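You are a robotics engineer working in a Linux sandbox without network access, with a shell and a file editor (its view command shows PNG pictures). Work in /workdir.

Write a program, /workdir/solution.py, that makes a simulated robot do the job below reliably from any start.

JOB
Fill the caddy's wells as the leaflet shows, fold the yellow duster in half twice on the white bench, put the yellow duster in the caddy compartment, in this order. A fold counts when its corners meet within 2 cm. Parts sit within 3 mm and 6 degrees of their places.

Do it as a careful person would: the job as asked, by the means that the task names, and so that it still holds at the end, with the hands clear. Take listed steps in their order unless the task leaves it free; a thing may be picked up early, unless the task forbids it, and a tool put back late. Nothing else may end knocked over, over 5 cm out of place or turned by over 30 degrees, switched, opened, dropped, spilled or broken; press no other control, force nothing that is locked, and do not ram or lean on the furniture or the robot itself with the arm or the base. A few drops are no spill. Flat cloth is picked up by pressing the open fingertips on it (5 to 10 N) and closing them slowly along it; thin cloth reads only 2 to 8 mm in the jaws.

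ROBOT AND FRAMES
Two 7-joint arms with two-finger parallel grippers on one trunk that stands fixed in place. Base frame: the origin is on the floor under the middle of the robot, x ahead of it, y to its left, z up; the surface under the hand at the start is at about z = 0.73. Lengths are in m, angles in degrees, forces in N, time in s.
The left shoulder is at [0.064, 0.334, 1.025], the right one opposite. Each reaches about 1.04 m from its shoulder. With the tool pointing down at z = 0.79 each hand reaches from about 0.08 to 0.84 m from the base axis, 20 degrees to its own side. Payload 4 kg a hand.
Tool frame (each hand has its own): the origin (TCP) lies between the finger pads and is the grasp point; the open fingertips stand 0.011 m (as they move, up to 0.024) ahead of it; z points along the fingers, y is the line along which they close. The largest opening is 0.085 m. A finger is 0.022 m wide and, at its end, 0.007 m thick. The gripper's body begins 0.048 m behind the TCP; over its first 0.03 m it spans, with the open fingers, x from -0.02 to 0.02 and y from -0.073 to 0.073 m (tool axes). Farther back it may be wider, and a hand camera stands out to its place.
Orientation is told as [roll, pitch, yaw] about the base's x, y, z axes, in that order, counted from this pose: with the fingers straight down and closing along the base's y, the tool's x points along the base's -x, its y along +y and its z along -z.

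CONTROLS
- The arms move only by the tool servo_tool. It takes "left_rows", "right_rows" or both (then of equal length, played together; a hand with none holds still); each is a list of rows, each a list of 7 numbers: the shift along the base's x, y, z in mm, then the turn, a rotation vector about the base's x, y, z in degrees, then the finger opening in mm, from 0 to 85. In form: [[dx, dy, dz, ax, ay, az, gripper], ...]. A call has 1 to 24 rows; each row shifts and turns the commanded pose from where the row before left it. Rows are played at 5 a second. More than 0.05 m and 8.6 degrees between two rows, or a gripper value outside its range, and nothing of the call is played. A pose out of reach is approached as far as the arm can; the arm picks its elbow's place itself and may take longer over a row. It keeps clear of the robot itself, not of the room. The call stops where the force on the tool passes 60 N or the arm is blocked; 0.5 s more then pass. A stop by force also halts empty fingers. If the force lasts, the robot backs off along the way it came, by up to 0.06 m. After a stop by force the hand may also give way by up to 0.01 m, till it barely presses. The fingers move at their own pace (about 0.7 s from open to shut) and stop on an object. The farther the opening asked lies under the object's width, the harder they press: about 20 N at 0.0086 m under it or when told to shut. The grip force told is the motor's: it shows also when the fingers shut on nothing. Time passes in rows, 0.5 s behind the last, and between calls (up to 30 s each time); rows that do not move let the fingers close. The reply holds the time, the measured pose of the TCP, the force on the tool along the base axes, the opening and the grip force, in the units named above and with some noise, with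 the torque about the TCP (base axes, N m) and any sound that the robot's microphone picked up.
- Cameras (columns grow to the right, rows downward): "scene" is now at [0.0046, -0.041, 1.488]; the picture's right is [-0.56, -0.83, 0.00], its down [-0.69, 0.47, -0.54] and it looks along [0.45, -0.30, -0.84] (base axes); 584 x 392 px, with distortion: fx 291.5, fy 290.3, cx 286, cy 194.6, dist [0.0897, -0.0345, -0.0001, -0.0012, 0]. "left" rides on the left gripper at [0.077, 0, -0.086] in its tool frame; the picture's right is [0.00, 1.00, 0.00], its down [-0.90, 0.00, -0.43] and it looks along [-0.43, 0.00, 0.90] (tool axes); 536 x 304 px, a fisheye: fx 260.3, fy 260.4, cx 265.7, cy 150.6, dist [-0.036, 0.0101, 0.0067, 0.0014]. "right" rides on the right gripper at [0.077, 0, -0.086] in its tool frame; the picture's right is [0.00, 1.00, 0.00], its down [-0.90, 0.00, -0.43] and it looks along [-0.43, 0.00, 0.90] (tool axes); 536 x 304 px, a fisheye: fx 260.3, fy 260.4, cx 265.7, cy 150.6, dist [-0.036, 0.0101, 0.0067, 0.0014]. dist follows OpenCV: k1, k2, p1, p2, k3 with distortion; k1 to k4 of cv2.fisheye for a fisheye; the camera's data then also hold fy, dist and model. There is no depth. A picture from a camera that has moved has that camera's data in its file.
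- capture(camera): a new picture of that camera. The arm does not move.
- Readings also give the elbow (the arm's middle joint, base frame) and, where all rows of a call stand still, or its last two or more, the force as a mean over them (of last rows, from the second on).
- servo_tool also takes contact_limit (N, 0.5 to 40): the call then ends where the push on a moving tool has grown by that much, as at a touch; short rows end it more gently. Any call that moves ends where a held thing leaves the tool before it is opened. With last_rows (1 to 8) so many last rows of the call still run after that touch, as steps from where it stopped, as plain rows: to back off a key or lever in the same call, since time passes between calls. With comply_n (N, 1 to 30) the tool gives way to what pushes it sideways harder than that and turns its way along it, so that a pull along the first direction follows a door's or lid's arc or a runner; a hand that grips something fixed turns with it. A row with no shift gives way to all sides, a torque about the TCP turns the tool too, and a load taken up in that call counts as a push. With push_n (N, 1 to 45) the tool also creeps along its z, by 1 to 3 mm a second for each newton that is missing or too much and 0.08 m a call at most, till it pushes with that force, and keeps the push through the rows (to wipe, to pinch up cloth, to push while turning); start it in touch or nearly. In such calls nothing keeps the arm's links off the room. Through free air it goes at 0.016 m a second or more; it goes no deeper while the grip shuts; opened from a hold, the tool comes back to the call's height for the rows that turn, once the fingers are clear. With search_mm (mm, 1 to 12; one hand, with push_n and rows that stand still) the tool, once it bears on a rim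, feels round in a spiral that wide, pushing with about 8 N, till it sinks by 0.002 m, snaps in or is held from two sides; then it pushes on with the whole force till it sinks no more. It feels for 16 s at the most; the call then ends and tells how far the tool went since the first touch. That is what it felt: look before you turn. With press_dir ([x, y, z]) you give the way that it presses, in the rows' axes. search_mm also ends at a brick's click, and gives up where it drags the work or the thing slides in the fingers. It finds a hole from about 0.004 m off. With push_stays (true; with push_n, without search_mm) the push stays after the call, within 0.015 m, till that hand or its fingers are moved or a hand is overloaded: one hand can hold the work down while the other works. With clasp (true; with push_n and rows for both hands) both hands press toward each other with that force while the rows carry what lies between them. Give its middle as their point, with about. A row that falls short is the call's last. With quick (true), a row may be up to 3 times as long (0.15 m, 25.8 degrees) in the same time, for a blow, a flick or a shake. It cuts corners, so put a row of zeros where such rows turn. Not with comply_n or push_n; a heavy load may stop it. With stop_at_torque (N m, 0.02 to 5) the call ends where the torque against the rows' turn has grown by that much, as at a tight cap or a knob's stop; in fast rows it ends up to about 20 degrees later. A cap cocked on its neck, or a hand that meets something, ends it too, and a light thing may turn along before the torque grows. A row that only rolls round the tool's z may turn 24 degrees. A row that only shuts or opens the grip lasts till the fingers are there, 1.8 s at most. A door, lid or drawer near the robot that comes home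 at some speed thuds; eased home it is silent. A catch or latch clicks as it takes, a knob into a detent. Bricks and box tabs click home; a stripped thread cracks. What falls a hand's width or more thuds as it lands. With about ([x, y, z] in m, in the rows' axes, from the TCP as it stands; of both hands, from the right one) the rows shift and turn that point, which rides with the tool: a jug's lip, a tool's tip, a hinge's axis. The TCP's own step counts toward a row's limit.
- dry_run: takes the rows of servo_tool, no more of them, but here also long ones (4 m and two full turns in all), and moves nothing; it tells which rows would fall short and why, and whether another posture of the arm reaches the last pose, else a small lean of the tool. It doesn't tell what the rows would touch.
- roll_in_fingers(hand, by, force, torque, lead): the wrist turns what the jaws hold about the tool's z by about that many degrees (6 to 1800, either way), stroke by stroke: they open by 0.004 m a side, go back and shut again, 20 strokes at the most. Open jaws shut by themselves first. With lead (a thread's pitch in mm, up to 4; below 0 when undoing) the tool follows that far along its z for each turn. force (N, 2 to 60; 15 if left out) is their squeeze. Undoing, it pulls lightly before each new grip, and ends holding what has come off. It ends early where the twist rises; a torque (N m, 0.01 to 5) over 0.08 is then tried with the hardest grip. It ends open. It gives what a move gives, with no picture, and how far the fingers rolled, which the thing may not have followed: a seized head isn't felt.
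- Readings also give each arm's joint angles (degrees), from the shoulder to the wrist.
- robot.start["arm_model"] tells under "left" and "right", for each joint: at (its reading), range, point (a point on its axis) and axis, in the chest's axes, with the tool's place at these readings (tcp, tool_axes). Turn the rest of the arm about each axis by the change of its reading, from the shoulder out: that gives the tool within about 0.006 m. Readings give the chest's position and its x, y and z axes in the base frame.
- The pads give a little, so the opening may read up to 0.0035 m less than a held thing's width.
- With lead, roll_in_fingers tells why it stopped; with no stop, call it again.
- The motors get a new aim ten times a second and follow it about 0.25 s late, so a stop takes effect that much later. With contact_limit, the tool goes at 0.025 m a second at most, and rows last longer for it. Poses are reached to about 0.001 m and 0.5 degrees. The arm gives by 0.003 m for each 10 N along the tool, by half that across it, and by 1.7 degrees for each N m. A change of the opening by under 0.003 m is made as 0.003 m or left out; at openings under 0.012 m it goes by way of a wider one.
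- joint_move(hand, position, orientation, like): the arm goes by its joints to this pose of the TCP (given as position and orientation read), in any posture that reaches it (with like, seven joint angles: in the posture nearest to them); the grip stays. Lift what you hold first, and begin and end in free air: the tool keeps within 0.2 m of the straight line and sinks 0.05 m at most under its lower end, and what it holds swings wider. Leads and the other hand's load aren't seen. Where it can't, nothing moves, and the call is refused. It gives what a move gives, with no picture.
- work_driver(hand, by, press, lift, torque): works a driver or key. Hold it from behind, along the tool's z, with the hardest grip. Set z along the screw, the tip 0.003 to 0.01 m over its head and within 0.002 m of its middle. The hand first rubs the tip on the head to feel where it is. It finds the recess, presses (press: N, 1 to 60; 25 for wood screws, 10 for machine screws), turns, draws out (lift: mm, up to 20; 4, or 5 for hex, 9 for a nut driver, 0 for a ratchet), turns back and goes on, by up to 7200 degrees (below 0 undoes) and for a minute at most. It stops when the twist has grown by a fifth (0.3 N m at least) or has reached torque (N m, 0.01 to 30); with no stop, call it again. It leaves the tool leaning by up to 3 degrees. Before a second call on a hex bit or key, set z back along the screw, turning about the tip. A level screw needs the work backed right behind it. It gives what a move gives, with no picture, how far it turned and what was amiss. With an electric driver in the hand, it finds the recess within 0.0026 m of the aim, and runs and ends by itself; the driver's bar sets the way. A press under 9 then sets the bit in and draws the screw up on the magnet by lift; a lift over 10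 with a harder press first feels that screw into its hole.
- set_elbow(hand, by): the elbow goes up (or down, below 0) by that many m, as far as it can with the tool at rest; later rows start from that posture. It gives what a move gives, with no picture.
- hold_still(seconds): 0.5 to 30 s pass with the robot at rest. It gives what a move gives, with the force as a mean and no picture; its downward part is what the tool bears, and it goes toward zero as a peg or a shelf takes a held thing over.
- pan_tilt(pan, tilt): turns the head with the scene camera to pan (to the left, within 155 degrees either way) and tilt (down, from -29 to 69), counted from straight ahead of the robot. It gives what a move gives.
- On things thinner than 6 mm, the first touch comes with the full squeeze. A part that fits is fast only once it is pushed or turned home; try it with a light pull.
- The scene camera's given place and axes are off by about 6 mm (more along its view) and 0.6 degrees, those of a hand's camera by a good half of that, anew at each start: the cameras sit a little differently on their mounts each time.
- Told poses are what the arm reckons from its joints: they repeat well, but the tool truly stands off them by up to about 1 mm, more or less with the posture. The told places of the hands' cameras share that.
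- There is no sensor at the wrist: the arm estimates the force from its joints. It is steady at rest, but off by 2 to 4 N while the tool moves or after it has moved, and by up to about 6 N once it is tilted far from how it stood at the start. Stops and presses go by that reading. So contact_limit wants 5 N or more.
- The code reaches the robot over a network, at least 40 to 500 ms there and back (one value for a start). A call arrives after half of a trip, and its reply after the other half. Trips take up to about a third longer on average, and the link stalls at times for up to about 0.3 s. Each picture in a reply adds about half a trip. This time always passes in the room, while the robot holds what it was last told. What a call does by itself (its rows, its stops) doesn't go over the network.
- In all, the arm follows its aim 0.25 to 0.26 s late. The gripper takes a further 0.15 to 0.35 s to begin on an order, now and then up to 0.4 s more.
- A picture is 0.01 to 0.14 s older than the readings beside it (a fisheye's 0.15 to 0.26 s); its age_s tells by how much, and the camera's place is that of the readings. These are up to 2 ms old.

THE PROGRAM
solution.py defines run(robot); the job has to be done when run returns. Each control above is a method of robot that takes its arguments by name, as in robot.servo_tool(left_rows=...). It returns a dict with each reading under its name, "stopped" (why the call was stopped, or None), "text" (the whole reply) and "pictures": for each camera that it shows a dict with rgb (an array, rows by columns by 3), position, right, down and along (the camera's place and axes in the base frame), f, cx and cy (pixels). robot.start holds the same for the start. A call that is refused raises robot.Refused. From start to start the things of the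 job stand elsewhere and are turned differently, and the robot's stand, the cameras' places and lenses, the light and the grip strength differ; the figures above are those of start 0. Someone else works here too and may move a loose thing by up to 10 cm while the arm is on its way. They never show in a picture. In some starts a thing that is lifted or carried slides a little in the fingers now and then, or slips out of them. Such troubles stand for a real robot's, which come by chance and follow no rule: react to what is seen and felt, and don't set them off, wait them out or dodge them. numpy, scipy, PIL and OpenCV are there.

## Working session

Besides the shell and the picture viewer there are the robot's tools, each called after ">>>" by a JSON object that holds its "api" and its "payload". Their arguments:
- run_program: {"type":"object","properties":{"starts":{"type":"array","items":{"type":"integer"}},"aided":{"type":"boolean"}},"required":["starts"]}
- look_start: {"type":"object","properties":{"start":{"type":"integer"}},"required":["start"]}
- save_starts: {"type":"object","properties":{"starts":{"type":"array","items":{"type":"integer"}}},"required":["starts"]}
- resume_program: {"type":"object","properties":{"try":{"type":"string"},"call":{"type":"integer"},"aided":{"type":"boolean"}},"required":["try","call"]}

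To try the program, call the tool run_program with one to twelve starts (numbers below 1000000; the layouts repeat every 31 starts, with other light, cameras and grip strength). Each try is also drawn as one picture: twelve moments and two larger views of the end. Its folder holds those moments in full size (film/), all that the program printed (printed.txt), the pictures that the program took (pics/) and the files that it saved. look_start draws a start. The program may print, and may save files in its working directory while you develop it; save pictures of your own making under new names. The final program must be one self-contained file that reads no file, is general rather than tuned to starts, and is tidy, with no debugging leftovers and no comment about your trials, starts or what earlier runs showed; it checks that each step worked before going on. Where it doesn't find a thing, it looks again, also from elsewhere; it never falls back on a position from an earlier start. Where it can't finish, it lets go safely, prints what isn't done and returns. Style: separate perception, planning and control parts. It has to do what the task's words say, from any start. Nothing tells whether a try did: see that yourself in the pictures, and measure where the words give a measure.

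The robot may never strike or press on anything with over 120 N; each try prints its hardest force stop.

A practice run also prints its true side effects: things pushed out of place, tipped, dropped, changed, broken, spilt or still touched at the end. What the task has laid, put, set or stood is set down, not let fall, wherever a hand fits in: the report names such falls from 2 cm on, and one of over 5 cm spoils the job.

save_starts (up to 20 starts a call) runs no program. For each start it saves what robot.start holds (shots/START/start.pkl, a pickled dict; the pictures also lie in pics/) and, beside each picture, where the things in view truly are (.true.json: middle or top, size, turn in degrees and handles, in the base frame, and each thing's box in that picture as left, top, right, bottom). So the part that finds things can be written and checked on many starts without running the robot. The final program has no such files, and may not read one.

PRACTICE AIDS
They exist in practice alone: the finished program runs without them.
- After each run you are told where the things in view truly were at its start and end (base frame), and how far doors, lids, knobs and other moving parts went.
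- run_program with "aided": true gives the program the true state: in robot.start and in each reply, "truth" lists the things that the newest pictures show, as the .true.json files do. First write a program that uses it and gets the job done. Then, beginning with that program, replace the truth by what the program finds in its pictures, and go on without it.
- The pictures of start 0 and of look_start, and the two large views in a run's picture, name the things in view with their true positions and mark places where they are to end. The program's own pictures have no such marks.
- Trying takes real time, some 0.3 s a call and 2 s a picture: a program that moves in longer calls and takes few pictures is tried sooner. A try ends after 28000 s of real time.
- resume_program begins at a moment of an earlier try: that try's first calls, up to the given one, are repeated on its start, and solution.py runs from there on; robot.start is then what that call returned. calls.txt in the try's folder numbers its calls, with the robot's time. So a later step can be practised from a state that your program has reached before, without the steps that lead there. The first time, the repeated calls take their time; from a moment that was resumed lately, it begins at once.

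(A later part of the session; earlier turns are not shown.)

```bash
cd /workdir && cat src/00_head.py src/10_geometry.py src/20_hand.py src/30_things.py src/57_duster.py
```

```text
"""Fill the caddy's wells as the leaflet shows, fold the duster twice and stow it."""

import copy
import functools
import itertools
from collections import namedtuple

import cv2
import numpy as np
from scipy import ndimage, optimize
from scipy.spatial.transform import Rotation
# --------------------------------------------------------------------------------------
# Geometry
# --------------------------------------------------------------------------------------

UP = np.array([0.0, 0.0, 1.0])
Pose = namedtuple("Pose", "p R")


def unit(v):
    v = np.asarray(v, float)
    return v / np.maximum(np.linalg.norm(v, axis=-1, keepdims=True), 1e-12)


def length(v):
    return np.linalg.norm(v, axis=-1)


def level(point, height=0.0):
    """The same place at another height."""
    point = np.asarray(point, float)
    return np.concatenate([point[..., :2], np.full(point.shape[:-1] + (1,), height)], axis=-1)


def wrap(angle):
    return (angle + np.pi) % (2 * np.pi) - np.pi


def heading(v):
    return np.arctan2(v[1], v[0])


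def along(angle):
    return np.stack([np.cos(angle), np.sin(angle), np.zeros_like(angle)], axis=-1)


def turn(vector):
    return Rotation.from_rotvec(vector).as_matrix()


def turn_vector(R):
    return Rotation.from_matrix(R).as_rotvec()


def upright(x, y, z, yaw):
    return Pose(np.array([x, y, z], float), turn(UP * yaw))


def place(frame, local):
    """Points of a frame, told in the frame that it stands in."""
    return frame.p + np.asarray(local, float) @ frame.R.T


def local_to(frame, points):
    return (np.asarray(points, float) - frame.p) @ frame.R


def compose(outer, inner):
    return Pose(place(outer, inner.p), outer.R @ inner.R)


def inverse(frame):
    return Pose(-frame.p @ frame.R, frame.R.T)


def moved(pose, by):
    return Pose(pose.p + by, pose.R)


def lattice(*axes):
    """All points of a grid, the first axis running down the rows."""
    return np.stack(np.meshgrid(*map(np.atleast_1d, axes), indexing="ij"), axis=-1).squeeze()


def circle(centre, radius, count):
    """Points and tangents of a level circle, anticlockwise from above."""
    spokes = along(np.linspace(0, 2 * np.pi, count, endpoint=False))
    return centre + radius * spokes, np.cross(UP, spokes)


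def segment(start, end, count):
    start, end = np.asarray(start, float), np.asarray(end, float)
    shares = (np.arange(count)[:, None] + 0.5) / count
    return start + shares * (end - start), np.tile(unit(end - start), (count, 1))


def polygon(corners, count):
    return joined(segment(a, b, count) for a, b in zip(corners, np.roll(corners, -1, axis=0)))


def rectangle(x_range, y_range, z=0.0):
    (x0, x1), (y0, y1) = x_range, y_range
    return np.array([[x0, y0, z], [x1, y0, z], [x1, y1, z], [x0, y1, z]])


def within(frame, ranges, points, margin=0.0):
    """Which points lie over a rectangle of a frame, or within a margin of it."""
    local, (lows, highs) = local_to(frame, points)[..., :2], np.transpose(ranges)
    return np.all((local > lows - margin) & (local < highs + margin), axis=-1)


def joined(curves):
    return tuple(np.concatenate(column) for column in zip(*curves))
# --------------------------------------------------------------------------------------
# The robot's shape and reach
# --------------------------------------------------------------------------------------

HANDS = ("left", "right")
OTHER = {"left": "right", "right": "left"}
SHOULDER = {"left": np.array([0.06, 0.33, 1.025]), "right": np.array([0.06, -0.33, 1.025])}
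ROBOT_PLATE, ROBOT_PLATE_TOP = ((-0.1, 0.17), (-0.465, 0.465)), 0.74
WRIST_BACK = 0.31
STRETCH = (0.28, 0.703)
ROLL_LIMIT = np.radians(158)
WIDE_OPEN = 0.085
FINGER_HALF_WIDTH = 0.011
FINGER_THICKNESS = 0.007


def fingertip(opening):
    """How far the fingertips stand ahead of the TCP."""
    return np.sqrt(0.0575 ** 2 - (opening / 2 - 0.0057) ** 2) - 0.033


def hand_links(opening):
    """The hand as four-sided prisms in the tool frame, each as two faces of four corners."""
    y, z = opening / 2, fingertip(opening)
    swing = np.arcsin((y - 0.0057) / 0.0575)
    ky, kz = 0.0306 + 0.0317 * np.sin(swing + 1.0), -0.0835 + 0.0317 * np.cos(swing + 1.0)
    finger = [
        (0.011, [(y, z), (y + 0.007, z), (y + 0.007, z - 0.04), (y, z - 0.04)]),
        (0.008, [(y, z - 0.006), (y + 0.012, z - 0.006), (y + 0.017, z - 0.04), (y, z - 0.04)]),
        (0.014, [(y + 0.002, z - 0.038), (y + 0.029, z - 0.043), (y + 0.029, z - 0.058), (y + 0.002, z - 0.058)]),
        (0.014, [(y + 0.020, z - 0.055), (y + 0.031, z - 0.046), (ky + 0.008, kz + 0.003), (ky - 0.006, kz - 0.006)]),
        (0.020, [(y + 0.001, z - 0.039), (y + 0.014, z - 0.042), (0.024, -0.080), (0.005, -0.074)]),
    ]
    links = [[[(x, side * v, w) for v, w in section] for x in (-half, half)]
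             for half, section in finger for side in (-1, 1)]
    blocks = [((-0.038, 0.038), 0.043, -0.066), ((0.03, 0.105), 0.027, -0.06)]
    links += [[rectangle(xs, (-half, half), w) for w in (front, -0.13)] for xs, half, front in blocks]
    return np.array(links)


@functools.lru_cache(maxsize=None)
def hand_skin(opening):
    """Points on the hand and the wrist, close enough together that no part fits between them."""
    points = [circle(UP * z, 0.048, 18)[0] for z in np.arange(-0.13, -0.37, -0.03)]
    for one, other in hand_links(opening):
        for k in range(4):
            for a, b in ((one[k], one[k - 1]), (other[k], other[k - 1]), (one[k], other[k]), (one[k], other[k - 1])):
                points.append(np.linspace(a, b, int(length(b - a) / 0.011) + 2))
    return np.unique(np.concatenate(points).round(4), axis=0)


def tool_frame(side, tilt=0.0):
    """Fingers down with the camera toward `side`; a positive tilt (degrees) points them that way too."""
    x, tilt = unit(level(side)), np.radians(tilt)
    return np.column_stack([x * np.cos(tilt) + UP * np.sin(tilt), np.cross(x, UP),
                            x * np.sin(tilt) - UP * np.cos(tilt)])


def swing_and_twist(R):
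    """The turn that leans the tool out of the vertical, and the heading of its camera."""
    axis = np.cross(-UP, R[:, 2])
    swing = unit(axis) * np.arctan2(length(axis), -R[2, 2])
    return swing, heading(turn(-swing) @ R[:, 0])


def shoulder_to_wrist(hand, pose):
    return pose.p - WRIST_BACK * pose.R[:, 2] - SHOULDER[hand]


def wrist_roll(hand, pose):
    return wrap(swing_and_twist(pose.R)[1] - heading(shoulder_to_wrist(hand, pose)))


def in_reach(hand, pose):
    return STRETCH[0] <= length(shoulder_to_wrist(hand, pose)) <= STRETCH[1]


def can_take(hand, pose):
    return in_reach(hand, pose) and abs(wrist_roll(hand, pose)) < ROLL_LIMIT


def leaned_into_reach(hand, point, R, local=(0.0, 0.0, 0.0)):
    """The pose that puts a point of the tool on `point`, leaning from R no more than the reach asks."""
    pose = Pose(point - R @ local, R)
    arm = shoulder_to_wrist(hand, pose)
    axis = unit(np.cross(R[:, 2], arm)) * (1 if length(arm) > STRETCH[1] else -1)
    for lean in np.radians(np.arange(0.5, 60, 0.5)):
        if in_reach(hand, pose):
            break
        leaned = turn(axis * lean) @ R
        pose = Pose(point - leaned @ local, leaned)
    return pose
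# --------------------------------------------------------------------------------------
# The things of the job. Each has a frame with x toward its back, y to its left and z up.
# Colours are told as shares of the bench's white.
# --------------------------------------------------------------------------------------

BENCH_TOP = 0.73
BENCH_DEPTH, BENCH_WIDTH = 0.60, 0.73
BOARD_TOP = BENCH_TOP + 0.009
BOARD = ((-0.165, 0.165), (-0.13, 0.13))

CADDY_TOP = BOARD_TOP + 0.026
CADDY_FLOOR = CADDY_TOP - 0.020
CADDY_SIDE = 0.24
CADDY_TOP_FACE = ((-0.12, 0.12), (-0.12, 0.12))
COMPARTMENT = ((-0.1121, 0.0606), (-0.1123, 0.1123))
Well = namedtuple("Well", "centre radius")
WELLS = [Well(np.array([0.0921, y, 0.0]), radius) for y, radius in
         ((0.090, 0.0208), (0.038, 0.0158), (-0.010, 0.0158), (-0.054, 0.0138), (-0.096, 0.0118))]
WELL_DEPTH = 0.018
WOOD = (0.80, 0.62, 0.44)

LEAFLET_WIDTH, LEAFLET_HEIGHT, LEAFLET_LEAN = 0.42, 0.30, np.radians(28)
PLAN_SIDE, PLAN_CENTRE = 0.093, (-0.152, 0.067)
PLAN_BROWN = (0.60, 0.44, 0.29)

DUSTER_SIDE = 0.25
YELLOW = (0.88, 0.72, 0.23)

WHITE, CHARCOAL, STEEL, PURPLE = (0.9, 0.9, 0.9), (0.24, 0.24, 0.25), (0.62, 0.62, 0.6), (0.5, 0.33, 0.52)
ORANGE, BLUE, GREEN = (0.86, 0.45, 0.15), (0.22, 0.35, 0.62), (0.15, 0.29, 0.2)
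RED, BRISTLE = (0.5, 0.15, 0.15), (0.4, 0.32, 0.26)

# A part is round. Its frame stands on the middle of its foot, with the label toward -x.
# profile: (radius, height) from the foot up; bands: (up to this height, colour); label: (from, to, colour);
# waist: the height at which it is best taken when it lies.
Part = namedtuple("Part", "name profile bands label waist")
BOTTLE = ((0.0137, 0.0), (0.015, 0.001), (0.015, 0.0526), (0.0137, 0.0558), (0.0086, 0.0621), (0.0084, 0.0753))
POT = ((0.0185, 0.0), (0.02, 0.001), (0.02, 0.0314), (0.0207, 0.0317), (0.0207, 0.0416), (0.0191, 0.0436))
TUBE = ((0.013, 0.0), (0.0133, 0.068))
BRUSH = ((0.0105, 0.0), (0.011, 0.040), (0.0102, 0.047), (0.0136, 0.0643), (0.011, 0.0692))
PARTS = (
    Part("green wax pot", POT, ((0.032, GREEN), (1.0, CHARCOAL)), (0.010, 0.0256, WHITE), 0.034),
    Part("orange polish bottle", BOTTLE, ((1.0, ORANGE),), (0.022, 0.040, WHITE), 0.034),
    Part("blue polish bottle", BOTTLE, ((1.0, BLUE),), (0.022, 0.040, WHITE), 0.034),
    Part("white swab tube", TUBE, ((1.0, WHITE),), (0.0425, 0.045, PURPLE), 0.038),
    Part("red buffing brush", BRUSH, ((0.039, RED), (0.047, STEEL), (1.0, BRISTLE)), None, 0.029),
)
LABEL_ARC = np.radians(144)


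def height_of(part):
    return part.profile[-1][1]


def radius_of(part, height=None):
    """The part's radius at a height, or else its largest."""
    radii, heights = np.transpose(part.profile)
    return radii.max() if height is None else np.interp(height, heights, radii, left=0.0, right=0.0)


def stub_of(part, depth=WELL_DEPTH):
    """What shows of a part that stands this deep in a well."""
    return part._replace(profile=((radius_of(part, depth), depth), *(ring for ring in part.profile if ring[1] > depth)))


def middle_of(part, pose):
    return place(pose, UP * height_of(part) / 2)


def colour_of(part, height):
    return next(colour for top, colour in part.bands if height <= top)


@functools.lru_cache(maxsize=None)
def part_skin(part, spacing=0.0025):
    heights = np.linspace(part.profile[0][1], height_of(part), int(height_of(part) / spacing) + 1)
    rings = [(z, radius_of(part, z)) for z in heights]
    rings += [(z, r) for z in heights[[0, -1]] for r in np.arange(0, radius_of(part, z), spacing)]
    return np.concatenate([circle(UP * z, r, int(2 * np.pi * r / spacing) + 1)[0] for z, r in rings])


class Scene:
    """Where the things were last seen. `filled` lists the parts that stand in the wells, in the wells' order."""

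    def __init__(self, bench, caddy, leaflet):
        self.bench, self.caddy, self.leaflet = bench, caddy, leaflet
        self.board = None
        self.parts, self.filled = {}, []

    def missing(self):
        return [part for part in PARTS if part not in self.parts]

    def empty_wells(self):
        return range(len(self.filled), len(WELLS))

    def seat(self, index):
        """The pose of a part that stands in this well."""
        return Pose(level(place(self.caddy, WELLS[index].centre), CADDY_TOP - WELL_DEPTH), self.caddy.R)

    def move_caddy(self, caddy):
        self.caddy = caddy
        self.parts.update({part: self.seat(index) for index, part in enumerate(self.filled)})

    def bodies(self, without=()):
        """Points on what shows of each part."""
        return [place(pose, part_skin(stub_of(part) if part in self.filled else part, 0.008))
                for part, pose in self.parts.items() if part not in without]

    def ground(self, points, margin=0.0):
        """The height of the bench, the board or the caddy at these points, or within a margin of them."""
        height = np.where(True if self.board is None else within(self.board, BOARD, points, margin), BOARD_TOP, BENCH_TOP)
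        height = np.where(within(self.caddy, CADDY_TOP_FACE, points, margin), CADDY_TOP, height)
        return np.where(within(self.caddy, COMPARTMENT, points, -margin), CADDY_FLOOR, height)
# --------------------------------------------------------------------------------------
# Perception: the duster
# --------------------------------------------------------------------------------------

DIAGONALS = rectangle((-1.0, 1.0), (-1.0, 1.0))
# The duster at one stage of folding: its depth and width, and the height of its top.
Stage = namedtuple("Stage", "depth width top")
FLAT = Stage(DUSTER_SIDE, DUSTER_SIDE, BENCH_TOP + 0.001)
HALVED = Stage(DUSTER_SIDE, 0.124, BENCH_TOP + 0.002)
QUARTERED = Stage(0.125, 0.124, BENCH_TOP + 0.004)
STOWED = QUARTERED._replace(top=CADDY_FLOOR + 0.004)
# corners: near right, far right, far left, near left; shown: which of them were in plain view, not inferred;
# area: which cells of the bench's grid are yellow (1), are not (0) or were not seen (nan).
Sheet = namedtuple("Sheet", "corners shown area")


def yellowness(view):
    return np.clip(likeness(view.colour, YELLOW, 0.9) * 3 - 0.25, 0, 1)


def bench_grid(scene):
    return Grid(scene.bench, (-0.34, 0.2), (-0.4, 0.4), 0.00125)


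def yellow_area(views, scene, stage):
    """The largest yellow patch, seen from above."""
    hiding = scene.bodies() + [caddy_box(scene.caddy)] * (stage is not STOWED)
    yellow = bench_grid(scene).paint([view.without(hiding) for view in views], map(yellowness, views), stage.top, np.nan)
    patches = cv2.morphologyEx((yellow > 0.5).astype(np.uint8), cv2.MORPH_OPEN, np.ones((2, 2), np.uint8), anchor=(0, 0))
    groups, _ = ndimage.label(cv2.dilate(patches, np.ones((21, 21), np.uint8)))
    largest = np.argmax(np.bincount((groups * patches).ravel(), minlength=2)[1:]) + 1
    return np.where(np.isnan(yellow), np.nan, ndimage.binary_fill_holes((groups == largest) & (yellow > 0.5)))


def corner_of(grid, area, direction, among=True):
    """The yellow that lies farthest in a direction, and whether all around it was seen."""
    reach = np.where((area == 1) & among, grid.points @ unit(direction), -np.inf)
    corner = grid.points[reach >= reach.max() - 0.0012].mean(axis=0) + 0.003 * unit(direction)
    return level(corner, BENCH_TOP), not np.isnan(area[length(grid.points - corner) < 0.008]).any()


def find_duster(views, scene, stage):
    """The duster as these views show it; None if they show next to nothing of it."""
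    grid, area = bench_grid(scene), yellow_area(views, scene, stage)
    if np.nansum(area) * grid.cell ** 2 < 0.003:
        return None
    _, _, angle = cv2.minAreaRect(grid.local[area == 1][:, :2].astype(np.float32))
    axes = grid.frame.R @ turn(UP * wrap(4 * np.radians(angle)) / 4)
    corners, shown = map(np.array, zip(*(corner_of(grid, area, axes @ diagonal) for diagonal in DIAGONALS)))
    if shown.sum() >= 2:
        model = DIAGONALS * [stage.depth / 2, stage.width / 2, 0.0]
        model, middle = model - model[shown].mean(axis=0), corners[shown].mean(axis=0)
        yaw = np.arctan2(np.cross(model, corners - middle)[shown, 2].sum(), np.sum((model * (corners - middle))[shown]))
        corners[~shown] = place(upright(*middle, yaw), model)[~shown]
    return Sheet(corners, shown, area)


def frame_of(corners):
    """The frame in the middle of four corners."""
    ahead, left = DIAGONALS.T[:2] @ corners
    return upright(*corners.mean(axis=0), heading(ahead + np.cross(left, UP)))


def lies_as_before(scene, sheet, before):
    """Whether the duster is where it was, in all of the bench's top that was seen both times."""
    on_top = bench_grid(scene).local[..., 0] > 0.015 - BENCH_DEPTH / 2
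    differ, common = (cv2.erode((cells & on_top).astype(np.uint8), np.ones((4, 4), np.uint8)).sum()
                      for cells in (abs(sheet.area - before.area) == 1, sheet.area + before.area == 2))
    return differ < 0.02 * common


def size_errors(sheet, stage):
    """By how much the right, far, left and near sides are longer than they should be."""
    return length(sheet.corners - np.roll(sheet.corners, -1, axis=0)) - [stage.depth, stage.width] * 2


def yellow_reach(view, starts, direction, most):
    """How far the yellow reaches from these points on the bench along a direction; nan if the view doesn't show it."""
    steps = np.arange(0, most, 0.0005)
    yellow, shown = view.sample(yellowness(view), starts[:, None] + steps[:, None] * direction)
    last = np.argmax(np.cumsum((yellow - 0.5) * shown, axis=1), axis=1)
    clear = [steps[k] for k, row in zip(last, shown) if 4 <= k < len(steps) - 5 and row[k - 4:k + 5].all()]
    return np.median(clear) if len(clear) > 1 else np.nan


def flanks(view, anchor, inward):
    """How far the duster reaches to either side of a pinch on its middle line."""
    starts = anchor + np.outer(np.linspace(-0.008, 0.012, 7), inward)
    return np.array([0.06 + yellow_reach(view, starts + 0.06 * side, side, 0.09) for side in np.outer([1, -1], np.cross(inward, UP))])
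```

```bash
cd /workdir && cat src/80_rig.py src/82_bench.py exp/dbg.py exp/cl.py exp/c1.py tmp/lg.sh
```

```text
# --------------------------------------------------------------------------------------
# Control: the arms and their cameras
# --------------------------------------------------------------------------------------

MOST_ROWS = 24
DOWN = [0.0, 0.0, -1.0]
TOOL_AT_ZERO = [-1.0, 1.0, -1.0]


class Setback(Exception):
    """A step did not work; the message tells which."""


class Rig:
    """Both arms, with what they read and what they were last told."""

    def __init__(self, robot):
        self.robot = robot
        self._read(robot.start)
        self.aim = dict(self.pose)
        self.opening = {hand: min(self.width(hand), WIDE_OPEN) for hand in HANDS}
        self.mount = {hand: np.zeros(6) for hand in HANDS}
        self.at_rest = True

    def _read(self, reply):
        self.reply = reply
        self.pose = {hand: Pose(np.array(reply[hand + "_position"]),
                                Rotation.from_euler("xyz", reply[hand + "_orientation"], degrees=True).as_matrix()
                                * TOOL_AT_ZERO) for hand in HANDS}

    def width(self, hand):
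        return self.reply[hand + "_gripper_width"]

    def force(self, hand):
        return np.array(self.reply[hand + "_ft_force"])

    def last_joint(self, hand):
        return np.radians(self.reply[hand + "_joint angles"][6]) * (-1 if hand == "left" else 1)

    def wait(self, seconds=0.5):
        self._read(self.robot.hold_still(seconds=seconds))

    def turn_head(self, pan, tilt):
        self._read(self.robot.pan_tilt(pan=pan, tilt=tilt))
        self.wait()

    def rest(self):
        """Waits until neither the arms nor the fingers move."""
        for _ in range(6):
            if self.at_rest:
                break
            before = {hand: (self.pose[hand], self.width(hand)) for hand in HANDS}
            self.wait()
            self.at_rest = all(length(self.pose[hand].p - pose.p) < 0.0008 and abs(self.width(hand) - width) < 0.0005
                               and length(turn_vector(self.pose[hand].R @ pose.R.T)) < 0.006
                               for hand, (pose, width) in before.items())

    def settle(self, *hands):
        """In free air: takes the poses reached as the ones to go on from."""
        self.rest()
        self.aim.update({hand: self.pose[hand] for hand in hands})

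    def view_of(self, camera, picture):
        if camera not in HANDS:
            return View(picture)
        return View(picture, self.pose[camera], self.width(camera), self.mount[camera])

    def look(self, camera):
        self.rest()
        return self.view_of(camera, self.robot.capture(camera=camera)["pictures"][camera])

    def _rows(self, hand, track):
        lasts = [self.aim[hand]] + [pose for pose, _ in track]
        return [np.r_[(pose.p - last.p) * 1000, np.degrees(turn_vector(pose.R @ last.R.T)), opening * 1000].tolist()
                for last, (pose, opening) in zip(lasts, track)]

    def _astray(self, hands):
        return any(length(self.pose[hand].p - self.aim[hand].p) > 0.009
                   or length(turn_vector(self.pose[hand].R @ self.aim[hand].R.T)) > 0.08 for hand in hands)

    def play(self, tracks, **options):
        """Plays lists of (pose, opening) by hand, and tells why they were stopped, if they were."""
        tracks = playable(self.aim, tracks)
        for first in range(0, max(map(len, tracks.values())), MOST_ROWS):
            piece = {hand: track[first:first + MOST_ROWS] for hand, track in tracks.items()}
            self._read(self.robot.servo_tool(**{hand + "_rows": self._rows(hand, piece[hand]) for hand in piece}, **options))
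            self.at_rest = False
            for hand in piece:
                self.aim[hand], self.opening[hand] = piece[hand][-1]
            stopped = self.reply["stopped"]
            if not stopped and "push_n" not in options and self._astray(tracks):
                self.rest()
                stopped = "the arm fell short" if self._astray(tracks) else None
            if stopped:
                self.aim.update({hand: self.pose[hand] for hand in tracks})
                return stopped
        return None

    def follow(self, ways, opening=None, **options):
        """Plays lists of poses by hand, with one more row at the end for the arm to catch up."""
        return self.play({hand: [(pose, self.opening[hand] if opening is None else opening) for pose in way + way[-1:]]
                          for hand, way in ways.items()}, **options)

    def move(self, goals, step=ROW_SHIFT, opening=None, **options):
        """Straight to nearby poses."""
        return self.follow({hand: in_rows([self.aim[hand], goal], step) for hand, goal in goals.items()}, opening, **options)

    def shift(self, hands, by, step=ROW_SHIFT, **options):
        return self.move({hand: moved(self.aim[hand], by) for hand in hands}, step, **options)

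    def grip(self, hands, opening, rows=2, **options):
        return self.play({hand: [(self.aim[hand], opening)] * rows for hand in hands}, **options)

    def press(self, hands, force, rows=2, **options):
        """Creeps straight down until the tools push with this force, and goes on from where they end."""
        self.play({hand: [(self.aim[hand], self.opening[hand])] * rows for hand in hands}, push_n=force, press_dir=DOWN, **options)
        self.aim.update({hand: self.pose[hand] for hand in hands})

    def rearrange(self, hand):
        """In free air: brings an arm that has worked itself into an odd posture back to having its elbow up."""
        joints, pose, sign = self.reply[hand + "_joint angles"], self.aim[hand], -1 if hand == "left" else 1
        if abs(joints[2]) < 35 and abs(joints[4]) < 45 and joints[5] > 0:
            return
        bearing, roll = sign * np.degrees([heading(shoulder_to_wrist(hand, pose)), wrist_roll(hand, pose)])
        angles = Rotation.from_matrix(pose.R * TOOL_AT_ZERO).as_euler("xyz", degrees=True)
        log('REARRANGE', np.round(joints))
        try:
            self._read(self.robot.joint_move(hand=hand, position=pose.p.tolist(), orientation=angles.tolist(),
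                                             like=[bearing, 25.0, 0.0, 100.0, 0.0, 55.0, roll]))
        except self.robot.Refused as e:
            log('REFUSED', e)
            self._read(self.robot.set_elbow(hand=hand, by=0.4))
        self.at_rest = False
        self.settle(hand)
        log('REARRANGED', np.round(self.reply[hand + "_joint angles"]), self.reply['text'][:0])

    def corrected(self, hand, goal):
        """The aim for a nearby pose, allowing for what the arm at rest now misses its aim by."""
        aim, pose = self.aim[hand], self.pose[hand]
        return Pose(goal.p + aim.p - pose.p, goal.R @ pose.R.T @ aim.R)

    def would_reach(self, ways):
        """Whether the robot expects to follow these lists of poses from where it stands."""
        count = max(map(len, ways.values()))
        picks = np.unique(np.linspace(0, count - 1, MOST_ROWS).round().astype(int))
        rows = {hand + "_rows": self._rows(hand, [(way[min(k, len(way) - 1)], self.opening[hand]) for k in picks])
                for hand, way in ways.items()}
        return not any("would fall short" in key for key in self.robot.dry_run(**rows))
# --------------------------------------------------------------------------------------
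# Control: getting about the bench and looking at it
# --------------------------------------------------------------------------------------

LOOK_HEIGHT = 0.92
SURVEY = ((0.02, 0.02), (0.02, 0.17), (0.12, 0.31), (0.0, 0.32), (-0.13, 0.32))
WIDER_SURVEY = ((-0.2, 0.15), (-0.15, 0.0), (-0.17, -0.2), (0.0, -0.2), (-0.05, 0.15), (0.2, 0.32), (-0.2, 0.32))


class Bench:
    """The robot at the bench: what it knows of the scene, and the moves that keep clear of it."""

    def __init__(self, robot):
        self.rig = Rig(robot)
        self.scene = None
        self.calibrated, self.parked = set(), set()
        self.hand = None

    def find_scene(self):
        """Finds the bench, the caddy and the leaflet, turning the head if the first pictures don't show them."""
        views = [self.rig.view_of(camera, picture) for camera, picture in self.rig.robot.start["pictures"].items()]
        for pan, tilt in ((0, 55), (40, 55), (-40, 55), (20, 68), (-20, 68), (None, None)):
            bench = find_bench(views)
            things = bench and (find_caddy(views, bench), find_leaflet(views, bench))
            if things and None not in things:
                self.scene = Scene(bench, *things)
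                return
            if pan is not None:
                self.rig.turn_head(pan, tilt)
                views.append(self.rig.look("scene"))
        raise Setback("the bench, the caddy and the leaflet were not all found")

    def way(self, hand, start, goal, joint, load=None):
        """Rows from start to goal. `load` is a held part with its pose in the tool frame."""
        skin = hand_skin(round(self.rig.opening[hand], 3) if load is None else opening_for(load[0], 0.0))
        if load is not None:
            skin = np.vstack([skin, place(load[1], part_skin(load[0], 0.008))])
        return route(Terrain(self.scene, TRAVEL_MARGIN, TRAVEL_MARGIN, load and load[0]), hand, start, goal, skin, joint)

    def travel(self, hand, goal, opening=None, load=None):
        rig = self.rig
        if opening is not None and abs(opening - rig.opening[hand]) > 0.001:
            rig.grip([hand], opening)
        rows = self.way(hand, rig.aim[hand], goal, rig.last_joint(hand), load)
        self.parked.discard(hand)
        stopped = "no free way" if rows is None else rig.follow({hand: rows})
        if stopped:
            raise Setback(f"the {hand} hand did not get there: {stopped}")

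    def park(self, hand):
        if hand not in self.parked:
            self.travel(hand, parking(hand, self.scene.bench))
            self.parked.add(hand)

    def use(self, hand):
        """Makes room for a hand, and the first time finds how its camera sits."""
        self.park(OTHER[hand])
        self.hand = hand
        if hand not in self.calibrated:
            self.calibrate(hand)

    def calibrate(self, hand):
        rig, scene = self.rig, self.scene
        point = level(place(scene.caddy, [0.06, 0.0, 0.0]), 0.87)
        rolls = np.radians([135, 45, -45, -135]) * (1 if wrist_roll(hand, rig.aim[hand]) > 0 else -1)
        views = []
        for roll in rolls:
            side = along(heading(point - SHOULDER[hand]) + roll)
            self.travel(hand, leaned_into_reach(hand, point, tool_frame(side)), WIDE_OPEN)
            views.append(rig.look(hand).without(scene.bodies()))
        caddy, fit = calibrate(views, scene.caddy, scene.empty_wells())
        if share_found(fit) < 0.5:
            caddy, fit = calibrate(views, find_caddy(views, scene.bench) or caddy, scene.empty_wells())
        if share_found(fit) < 0.5:
            raise Setback("the caddy was not found from close by")
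        scene.move_caddy(caddy)
        rig.mount[hand] = fit.values[4:]
        self.calibrated.add(hand)
        return [view.mounted(rig.mount[hand]) for view in views]

    def follow_caddy(self, view):
        """Brings the caddy's pose up to date from a hand's view, with the head's help if it has been moved.

        Tells how far it stood from where it was last seen.
        """
        scene, before = self.scene, self.scene.caddy
        caddy, fit = refine_caddy([view.without(scene.bodies())], before, scene.empty_wells())
        if share_found(fit) < 0.5:
            scene.move_caddy(find_caddy([view, self.rig.look("scene")], scene.bench, before) or before)
            caddy, fit = refine_caddy([view.without(scene.bodies())], scene.caddy, scene.empty_wells(), (12, 8, 5, 3, 2, 2))
        scene.move_caddy(caddy if share_found(fit) >= 0.5 else before)
        if share_found(fit) < 0.5:
            raise Setback("the caddy was not found")
        return length(place(caddy, rectangle(*CADDY_TOP_FACE)) - place(before, rectangle(*CADDY_TOP_FACE))).max()

    def look_over(self, point, height=LOOK_HEIGHT, local=(0.0, 0.0, 0.0)):
        """A view with a point of the tool over a point, and with the camera to the left or the right if that can be."""
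        hand, now = self.hand, self.rig.aim[self.hand]
        terrain = Terrain(self.scene, TRAVEL_MARGIN, TRAVEL_MARGIN)

        def cost(pose):
            roll = wrist_roll(hand, pose)
            return (abs(roll - wrist_roll(hand, now)) * 0.3 + 10 * (abs(roll) > ROLL_LIMIT) + 4 * length(swing_and_twist(pose.R)[0])
                    + 30 * max(terrain.lift(pose, hand_skin(WIDE_OPEN)), 0) + abs(pose.R[:, 0] @ self.scene.bench.R[:, 0]))

        pose = min((leaned_into_reach(hand, level(point, height), tool_frame(along(angle)), local) for angle in HEADINGS[::2]), key=cost)
        lift = max(terrain.lift(pose, hand_skin(WIDE_OPEN)), 0)
        if lift < 0.15:
            self.travel(hand, leaned_into_reach(hand, pose.p + UP * lift, pose.R), WIDE_OPEN)
        return self.rig.look(hand)

    def nearer_hand(self, point):
        return min(HANDS, key=lambda hand: abs(length(level(point - SHOULDER[hand])) - 0.4))

    def survey(self):
        """Looks the bench over, and tells the order of the parts that the leaflet shows."""
        scene = self.scene
        self.hand = self.nearer_hand(place(scene.bench, [0.0, 0.12, 0.0]))
        self.park(OTHER[self.hand])
        views = self.calibrate(self.hand)
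        order = None
        for back, side in ((0.04, 0.0), (0.07, 0.06), (0.07, -0.06), (0.12, 0.0)):
            views.append(self.look_over(place(scene.leaflet, [-back, PLAN_CENTRE[0] + side, 0.0]), 0.91))
            scene.leaflet = find_leaflet(views, scene.bench) or scene.leaflet
            order = read_plan(views, scene.leaflet)
            if order:
                break
        else:
            raise Setback("the leaflet could not be read")
        views += [self.look_over(place(scene.bench, [*stop, 0.0])) for stop in SURVEY]
        scene.bench = refine_bench(views, scene.bench)
        scene.board = find_board(views, scene.bench, scene.caddy)
        self.search(views)
        return order

    def search(self, views, first=()):
        """Looks for the parts whose places aren't known, from these points first and then all over the bench."""
        scene = self.scene
        stops = [*first, *(place(scene.bench, [*stop, 0.0]) for stop in (SURVEY if len(first) else ()) + WIDER_SURVEY)]
        while True:
            if len(views) > 1:
                find_parts(views, scene, scene.missing())
            if not scene.missing():
                return
            if not stops:
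                raise Setback("not found: " + ", ".join(part.name for part in scene.missing()))
            views.append(self.look_over(stops.pop(0)))

    def look_again(self, part):
        """Forgets where a part was, and looks for it, first round that place."""
        last = self.scene.parts.pop(part).p
        ahead, left = self.scene.bench.R.T[:2]
        self.search([], [last + 0.05 * left, last - 0.05 * left, last - 0.06 * ahead])
import os as _os, pickle as _pk, time as _time, traceback as _tb
START=int(_os.getcwd().split('start')[-1].split('_')[0]) if 'start' in _os.getcwd() else 0
_LOG=open('log.txt','w'); _RIG=[None]; TRUTH={}
def log(*a):
    with np.printoptions(precision=4,suppress=True,linewidth=220): print('%6.1f'%(_RIG[0].reply['time'] if _RIG[0] else 0),*a,file=_LOG,flush=True)
class _Spy:
    def __init__(s,r): s._r=r; s.n=0; s.last=r.start; s._t(r.start)
    def _t(s,o): TRUTH.update({t['name']:t for t in o.get('truth',[])})
    def __getattr__(s,k):
        f=getattr(s._r,k)
        if k in('start','Refused'): return f
        def call(**a):
            s.n+=1; o=f(**a); s.last=o; s._t(o)
            if o.get('stopped'): log('STOP',s.n,k,o['stopped'][:110])
            if k=='dry_run' and any('would fall short' in x for x in o): log('DRY',s.n,o['text'][:260].replace('\n',' '))
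            if 'sound' in o['text'].lower() or 'thud' in o['text'].lower(): log('SOUND',s.n,[l for l in o['text'].split('\n') if 'sound' in l.lower() or 'thud' in l.lower()])
            return o
        return call
_init=Rig.__init__
def _init2(s,r): _init(s,r); _RIG[0]=s
Rig.__init__=_init2
_view=Rig.view_of
def _view2(s,camera,picture):
    v=_view(s,camera,picture); v.tag='%03d_%s'%(s.robot.n,camera)
    import inspect
    _pk.dump(dict(pic={k:x for k,x in picture.items()},tool=None if v.tool is None else tuple(v.tool),opening=v.opening,mount=s.mount.get(camera),truth=s.robot.last.get('truth'),time=s.reply['time'],
                  by=[f.function for f in inspect.stack()[1:6]]),open('v_'+v.tag+'.pkl','wb'))
    return v
Rig.view_of=_view2
_play=Rig.play
def _play2(s,tracks,**o):
    r=_play(s,tracks,**o)
    if r and 'fell short' in r: log('SHORT',s.robot.n,[(h,s.pose[h].p,tracks[h][-1][0].p,np.round(s.reply[h+'_joint angles'])) for h in tracks],s.reply['text'][:200].replace('\n',' '))
    return r
Rig.play=_play2
_run=globals().get('run')
def run(robot):
    try: (globals().get('run2') or _run)(_Spy(robot))
    except Exception: log('EXC',_tb.format_exc()[-700:].replace('\n',' | '))
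    log('END cpu',round(_time.process_time()))
_sb=Setback.__init__
def _sb2(s,*a): _sb(s,*a); log('SETBACK',*a)
Setback.__init__=_sb2
_B=[None]
def MM(p):
    b=_B[0].scene.bench; return ' '.join('(%d %d)'%tuple(np.round(x[:2]*1000)) for x in local_to(b,np.reshape(p,(-1,3))))
def rel(tag,pinches=None):
    B=_B[0]; d={t['name']:t for t in B.rig.robot.last.get('truth',[])}.get('yellow duster') if 'pictures' in B.rig.robot.last and B.rig.robot.last['pictures'] else None
    if not d:
        o=B.rig.robot.capture(camera='right'); B.rig.view_of('right',o['pictures']['right']); d={t['name']:t for t in o.get('truth',[])}.get('yellow duster')
    if not d: log('REL',tag,'not seen'); return
    c0=np.array(d['own_corners']); c=local_to(B.scene.bench,c0)*1000; D=np.linalg.norm(c[:,None]-c[None],axis=2); x=''
    if pinches: x=[int(round(abs((c0[k]-pinches[h].anchor)@pinches[h].across)*1000)) for h in HANDS for k in sorted(sorted(range(4),key=lambda k:length(c0[k]-pinches[h].anchor))[:2],key=lambda k:-c[k,0])]
    if tag in('fold1','swung'): x='gap %d'%np.sort(D,axis=1)[:,1].max()
    log('REL',tag,' '.join('(%d %d %d)'%tuple(np.round(v)) for v in c),'max',round(D.max()),'top',round(d['top_z']*1000-730),x)
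def truth_bench(robot):
    B=Bench(robot); _B[0]=B; B.find_scene(); S=B.scene; T=TRUTH
    t=T['white bench']; S.bench=upright(*t['top'][:2],BENCH_TOP,np.radians(t['yaw']+90))
    t=T.get('polishing project board'); S.board=upright(*t['centre'][:2],BOARD_TOP,np.radians(t['yaw']+90)) if t else Pose(place(S.bench,[-.095,.18,0]),S.bench.R)
    for p in PARTS:
        t=T.get(p.name); S.parts[p]=upright(*t['centre'][:2],t['centre'][2]-height_of(p)/2,0) if t else upright(*place(S.bench,[0.1,0.33,0]),0)
    return B
VAR={0:(-0.18,0.021),1:(-0.18,0.018),9:(-0.18,0.021),12:(-0.155,0.024),
     2:(-0.18,0.021),3:(-0.18,0.018),5:(-0.18,0.024),6:(-0.155,0.021),10:(-0.18,0.018),13:(-0.18,0.021),28:(-0.18,0.024)}
RIDGE_END,OVERHANG=VAR[START%31]
def run2(robot):
    log('VAR',VAR[START%31]); B=truth_bench(robot); F=Folder(B)
    F.fold_once(); F.fold_again(); F.stow(); log('DONE')
#!/bin/bash
# usage: lg.sh RUN [pattern] [width]
for d in $(ls -d /workdir/runs/$1_start* | sed 's/.*start//' | sort -n); do echo "== $d"; grep -hE "${2:-.}" /workdir/runs/$1_start$d/log.txt | grep -v 'STOP.*changed by as much' | sed 's/np.float64//g; s/  */ /g' | cut -c1-${3:-150}; done
```

```bash
cd /workdir; tmp/lg.sh 032 'REL swung|TO EDGE|REL fold2|CLAMP' 130 | head -80; cat tmp/t6.py | head -60; cat tmp/smoke.py | head -60
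```

```text
== 0
 198.6 REL swung (-322 -201 -5) (-74 -183 2) (-77 -182 1) (-324 -190 -7) max 250 top 11 gap 11
 198.6 TO EDGE [ 0.8937 -8.7488 0. ]
 214.5 CLAMP 2.2 [1.4 1.3 1.7]
 234.4 REL fold2 (-73 -185 2) (-72 -184 2) (-77 -183 1) (-75 -178 3) max 7 top 16 
 274.9 CLAMP 11.1 [0.1 2.4 0.6]
== 1
 186.7 REL swung (-322 -211 -2) (-73 -198 2) (-74 -196 1) (-323 -205 -3) max 250 top 13 gap 6
 186.7 TO EDGE [1.9512 0. 0. ]
 204.9 CLAMP 2.0 [-2.1 2.2 -2.4]
 227.2 REL fold2 (-70 -198 2) (-73 -199 2) (-76 -197 1) (-74 -193 3) max 6 top 16 
 276.8 CLAMP 4.0 [-2.2 1. 0.7]
== 2
 151.6 REL swung (-328 -122 -20) (-87 -121 1) (-80 -108 1) (-323 -114 -16) max 249 top 18 gap 14
 151.6 TO EDGE [9.1139 0. 0. ]
 171.8 CLAMP 2.9 [-0.7 2. 1.1]
 196.1 REL fold2 (5 -100 5) (-88 -126 1) (-78 -109 1) (-23 -100 2) max 96 top 23 
== 3
 175.6 REL swung (-321 -133 -2) (-71 -114 2) (-74 -112 1) (-322 -123 -3) max 251 top 11 gap 10
 175.6 TO EDGE [ 2.0777 -0. 0. ]
 197.8 CLAMP 2.0 [-0.5 -1.6 2. ]
 223.5 REL fold2 (-63 -120 2) (-69 -124 2) (-74 -123 1) (-67 -112 3) max 13 top 18 
 280.3 CLAMP 10.8 [-1.9 -2.1 0.8]
== 5
 165.3 REL swung (-322 -224 -3) (-73 -207 2) (-77 -207 1) (-325 -212 -4) max 253 top 11 gap 12
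 165.3 TO EDGE [-1.4925 -0. 0. ]
 182.4 CLAMP 2.0 [-0.5 -1.2 1.7]
 203.0 REL fold2 (-72 -208 3) (-69 -209 2) (-75 -209 1) (-77 -199 4) max 13 top 17 
 248.1 CLAMP 2.8 [-0.3 -2.7 4.5]
== 6
 123.8 REL swung (-297 -161 1) (-48 -144 2) (-50 -142 1) (-298 -150 1) max 250 top 13 gap 11
 123.8 TO EDGE [-26.756 0. 0. ]
 147.3 TO EDGE [-2.6526 0. 0. ]
 163.1 CLAMP 2.0 [0.5 0.9 0.1]
 183.1 REL fold2 (-70 -153 3) (-74 -152 2) (-78 -148 1) (-75 -144 4) max 10 top 15 
 253.1 CLAMP 10.1 [-0.4 0.4 -0.2]
== 9
 164.2 REL swung (-321 -229 -4) (-73 -212 2) (-77 -212 1) (-325 -217 -6) max 252 top 11 gap 12
 164.2 TO EDGE [ -0.2105 -30.0379 0. ]
== 10
 164.4 REL swung (-317 -159 -1) (-69 -137 2) (-70 -134 1) (-318 -150 -1) max 249 top 13 gap 9
 164.4 TO EDGE [-0.059 -0. 0. ]
 182.2 CLAMP 1.9 [-1.3 1.3 1.5]
 204.2 REL fold2 (-59 -139 3) (-64 -148 2) (-68 -144 1) (-66 -133 4) max 15 top 16 
 258.7 CLAMP 9.6 [-2.1 -0.5 0.5]
== 12
 168.6 REL swung (-301 -193 1) (-51 -184 2) (-52 -182 1) (-301 -184 1) max 250 top 14 gap 8
 168.6 TO EDGE [-27.0191 -17.1104 0. ]
 191.5 TO EDGE [-3.822 0. 0. ]
 208.0 CLAMP 2.1 [-2.8 -0.8 4.3]
 228.3 REL fold2 (-72 -207 3) (-76 -207 2) (-78 -204 1) (-74 -200 4) max 8 top 17 
 274.4 CLAMP 10.5 [-3. -1.1 0. ]
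== 28
 197.2 REL swung (-321 -120 -3) (-72 -105 2) (-74 -103 1) (-323 -111 -4) max 251 top 12 gap 9
 197.2 TO EDGE [-3.347 -0. 0. ]
 218.3 CLAMP 2.0 [-0.7 -1.6 -0.3]
 241.7 REL fold2 (-72 -110 3) (-74 -107 2) (-78 -106 1) (-76 -102 4) max 10 top 15 
 316.4 CLAMP 10.9 [-0.6 -2. 0.4]
from ik import *
T={'right':FACES_TOUCH}
def chk(allr):
    top=allr[0]; q=Q0.copy(); ax,_=turning('right',TCP,top,Q0[6])
    for t in np.linspace(0,1,15): q,e=ik(q,Pose(TCP.p+(top.p-TCP.p)*t,ax(t)))
    worst=(999,0); E=0
    for k,P in enumerate(allr):
        q,e=ik(q,P); mg=np.degrees(np.minimum(q-RG[:,0],RG[:,1]-q)); worst=min(worst,(round(mg.min()),int(mg.argmin()+1),k*100//len(allr))); E=max(E,e)
    return 'mg %s e%.0f'%(worst,E*1000)
for s in (map(int,sys.argv[1:]) if sys.argv[1:] else range(31)):
    sc=truth_scene(s); sc.filled=list(PARTS); sc.move_caddy(sc.caddy); B=sc.bench; t0=time.time(); A=B.R[:,0]
    ys=strip_middle(sc,-0.125); y=ys+0.056; o=[]; ter=low_terrain(sc)
    far=place(B,[-.083,y,0]); p=edge_push(sc,'right',far+.03*A,-A*.155); o.append('push '+('NONE' if p is None else '%d%s'%(tilt_of(p),'F' if p.R[:,0]@A>0 else 'B')))
    G=edge_grips(sc,Pose(place(B,[-.208,y,0]),B.R))
    ok=[g for g in G if is_free(ter,'right',carrying(T,{'right':over_way(g,far)[2:]},floor=.734)['right'])]
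    o.append('%d/%d'%(len(ok),len(G)))
    for g in ok[:1]:
        rows=carrying(T,{'right':way_in(g)+over_way(g,far)},0.02,0)['right']; z=by_faces(g).R[:,2]@B.R
        o.append('%s yaw%d lay%d %s'%(g[2:],np.degrees(heading(z)),np.degrees(-np.arcsin(rows[-1].R[2,2])),chk(rows)))
    plans=[(on[0]+12*r,r,g,on[1]) for r,g in enumerate(G) if (on:=next(stowing_ways(sc,'right',g),None))]
    for cost,r,g,way in sorted(plans,key=lambda p:p[0])[:1]:
        zz=way[-1].R[:,2]@B.R
        o.append('%s %s dir %d dip %d'%(g[2:],chk(carrying(T,{'right':way_in(g)+way_up(g)+way},0.02,0)['right']),np.degrees(heading(zz)),np.degrees(-np.arcsin(zz[2]))))
    print(s,round(ys,2),' | '.join(o))
from plan import *
import dev,fake
dev.log=lambda *a:None; dev.rel=lambda *a:print(a[0],end=' '); dev.MM=lambda p:0
class Fk(fake.Fake):
    def servo_tool(s,**a):
        o=super().servo_tool(**a)
        for h in HANDS: o[h+'_gripper_width']=max(o[h+'_gripper_width'],0.004)
        return o
for s in map(int,sys.argv[1:]):
    B=Bench(Fk(s)); B.scene=sc=truth_scene(s); sc.filled=list(PARTS); sc.move_caddy(sc.caddy); B.calibrated=set(HANDS); F=Folder(B); ys=strip_middle(sc,-0.125)+.056; n={HALVED:0,QUARTERED:0,FLAT:0,STOWED:0}
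    def find(stage,near):
        B.use('right'); B.look_over(near,BENCH_TOP,(-0.035,0,.2)); n[stage]+=1
        c={HALVED:[-.17 if n[stage]<2 else -.2,ys,0],QUARTERED:[-.145 if n[stage]<2 else -.259,ys,0]}.get(stage,local_to(sc.bench,near)*[1,1,0])
        F.sheet=Sheet(place(sc.bench,DIAGONALS*[stage.depth/2,stage.width/2,0]+c),np.ones(4,bool),None)
    F.find=find; F.glance=lambda *a:None; dev.flanks=lambda *a:np.zeros(2); B.rig.look=lambda c:None
    F.fold_once(); F.fold_again(); F.stow(); print(s,round(B.rig.reply['time']))
```

```bash
cd /workdir && cat src/70_route.py
```

```text
# --------------------------------------------------------------------------------------
# Planning: free space and routes
# --------------------------------------------------------------------------------------

ROW_SHIFT, ROW_TURN = 0.04, np.radians(8)
TRAVEL_MARGIN = 0.012


class Terrain:
    """How high everything on and around the bench stands, with a margin beside and over each thing."""

    def __init__(self, scene, margin, headroom, without=None):
        self.grid = Grid(scene.bench, (-0.5, 0.35), (-0.5, 0.5), 0.002)
        self.margin = margin
        self.height = scene.ground(self.grid.points, margin) + headroom
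        x, y, _ = np.moveaxis(local_to(scene.leaflet, self.grid.points), -1, 0)
        slope = BENCH_TOP + (x + margin + 0.004) / np.tan(LEAFLET_LEAN)
        self._raise((y < LEAFLET_WIDTH / 2 + margin + 0.004), np.minimum(slope, BENCH_TOP + LEAFLET_HEIGHT))
        self._raise(self.grid.local[..., 0] > BENCH_DEPTH / 2 - 0.02 - margin, 3.0)
        for part, pose in scene.parts.items():
            if part is not without:
                self._add_part(part, pose)
        if scene.missing():
            self._raise(True, CADDY_FLOOR + max(map(height_of, PARTS)) + headroom)

    def _raise(self, where, height):
        self.height = np.maximum(self.height, np.where(where, height, 0.0))

    def _add_part(self, part, pose):
        points = place(pose, part_skin(part, 0.0015))
        tops = np.zeros(self.grid.shape, np.float32)
        np.maximum.at(tops, self.grid.cells(points), points[:, 2] + self.margin)
        size = 2 * max(round(self.margin / self.grid.cell), 1) + 1
        self._raise(True, cv2.dilate(tops, cv2.getStructuringElement(cv2.MORPH_ELLIPSE, (size, size))))

    def lift(self, pose, skin):
        """How far these points of a tool at this pose must rise to be clear; below 0 if they are."""
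        points = place(pose, skin)
        return float(np.max(self.height[self.grid.cells(points)] - points[:, 2]))


def turning(hand, start, goal, joint):
    """The tool's axes from share 0 to share 1 of a move, the way round that spares the last joint."""
    (swing, twist), (end_swing, end_twist) = swing_and_twist(start.R), swing_and_twist(goal.R)
    roll = joint + wrap(wrist_roll(hand, start) - joint)
    bearing = wrap(heading(shoulder_to_wrist(hand, goal)) - heading(shoulder_to_wrist(hand, start)))
    by = wrist_roll(hand, goal) - roll + bearing
    if abs(wrap(by)) < 0.4:
        by = wrap(by)
    return (lambda share: turn(swing + (end_swing - swing) * share) @ tool_frame(along(twist + by * share)),
            np.hypot(length(end_swing - swing), by))


def rows_between(a, b, step=ROW_SHIFT):
    return int(max(length(b.p - a.p) / step, length(turn_vector(b.R @ a.R.T)) / ROW_TURN) / 1.04) + 1


def poses_between(a, b, count):
    """Evenly from after a up to b."""
    by = turn_vector(b.R @ a.R.T)
    return [Pose(a.p + (b.p - a.p) * share, turn(by * share) @ a.R) for share in np.arange(1, count + 1) / count]


def in_rows(poses, step=ROW_SHIFT):
    """The way through these nearby poses, after the first, cut into rows."""
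    return [row for a, b in zip(poses, poses[1:]) for row in poses_between(a, b, rows_between(a, b, step))]


def playable(starts, tracks):
    """Lists of (pose, opening) by hand, made equally long, with every step that is too long for a row cut up."""
    rows, lasts = {hand: [] for hand in tracks}, dict(starts)
    for k in range(max(map(len, tracks.values()))):
        goals = {hand: track[min(k, len(track) - 1)] for hand, track in tracks.items()}
        count = max(rows_between(lasts[hand], pose) for hand, (pose, _) in goals.items())
        for hand, (pose, opening) in goals.items():
            rows[hand] += [(row, opening) for row in poses_between(lasts[hand], pose, count)]
            lasts[hand] = pose
    return rows


def route(terrain, hand, start, goal, skin, joint):
    """Up, across and down from start to goal, as low and as directly as the terrain allows."""
    axes, angle = turning(hand, start, goal, joint)
    inward = -terrain.grid.frame.R[:, 0]
    aside = np.cross(UP, unit(level(goal.p - start.p) + 1e-6))
    middle = (start.p + goal.p) / 2
    options = []
    for via in [middle, middle + 0.07 * aside, middle - 0.07 * aside, middle + 0.2 * inward,
                start.p + 0.12 * inward, goal.p + 0.12 * inward, start.p + 0.25 * inward, goal.p + 0.25 * inward]:
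        marks = np.cumsum([0.0, length(via - start.p) + 1e-6, length(goal.p - via) + 1e-6])
        count = int(max(marks[2] / ROW_SHIFT, angle / ROW_TURN)) + 1
        shares = np.linspace(0, 1, 2 * count + 1)
        points = np.column_stack([np.interp(shares * marks[2], marks, xs) for xs in zip(start.p, via, goal.p)])
        poses = [leaned_into_reach(hand, point, axes(share)) for point, share in zip(points, shares)]
        lifts = ndimage.maximum_filter1d([max(terrain.lift(pose, skin), 0.0) for pose in poses], 5)
        options.append((0.01 * count + 0.2 * marks[2] + 4 * lifts.max(), lifts[::2], poses[::2]))
        if lifts.max() <= max(lifts[0], lifts[-1]) < 0.1:
            break
    _, lifts, poses = min(options, key=lambda option: option[0])
    if lifts.max() > 0.35:
        return None
    across = [leaned_into_reach(hand, pose.p + UP * lift, pose.R) for pose, lift in zip(poses, lifts)]
    rise = [start] + [moved(start, UP * lifts[0])] * (2 if lifts[0] > 0.002 else 0)
    fall = [moved(goal, UP * lifts[-1])] * (2 if lifts[-1] > 0.002 else 0) + [goal]
    return in_rows(rise + across[1:-1] + fall)


def parking(hand, bench):
    """A pose out to the hand's own side, well away from the wall behind the bench."""
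    side = 1 if hand == "left" else -1
    for bearing in np.radians(np.arange(70, -30, -10)) * side:
        point = level(SHOULDER[hand] + 0.33 * along(bearing), 1.0)
        if local_to(bench, point)[0] < 0.06:
            break
    return Pose(point, tool_frame(along(bearing - side * 1.4)))
```

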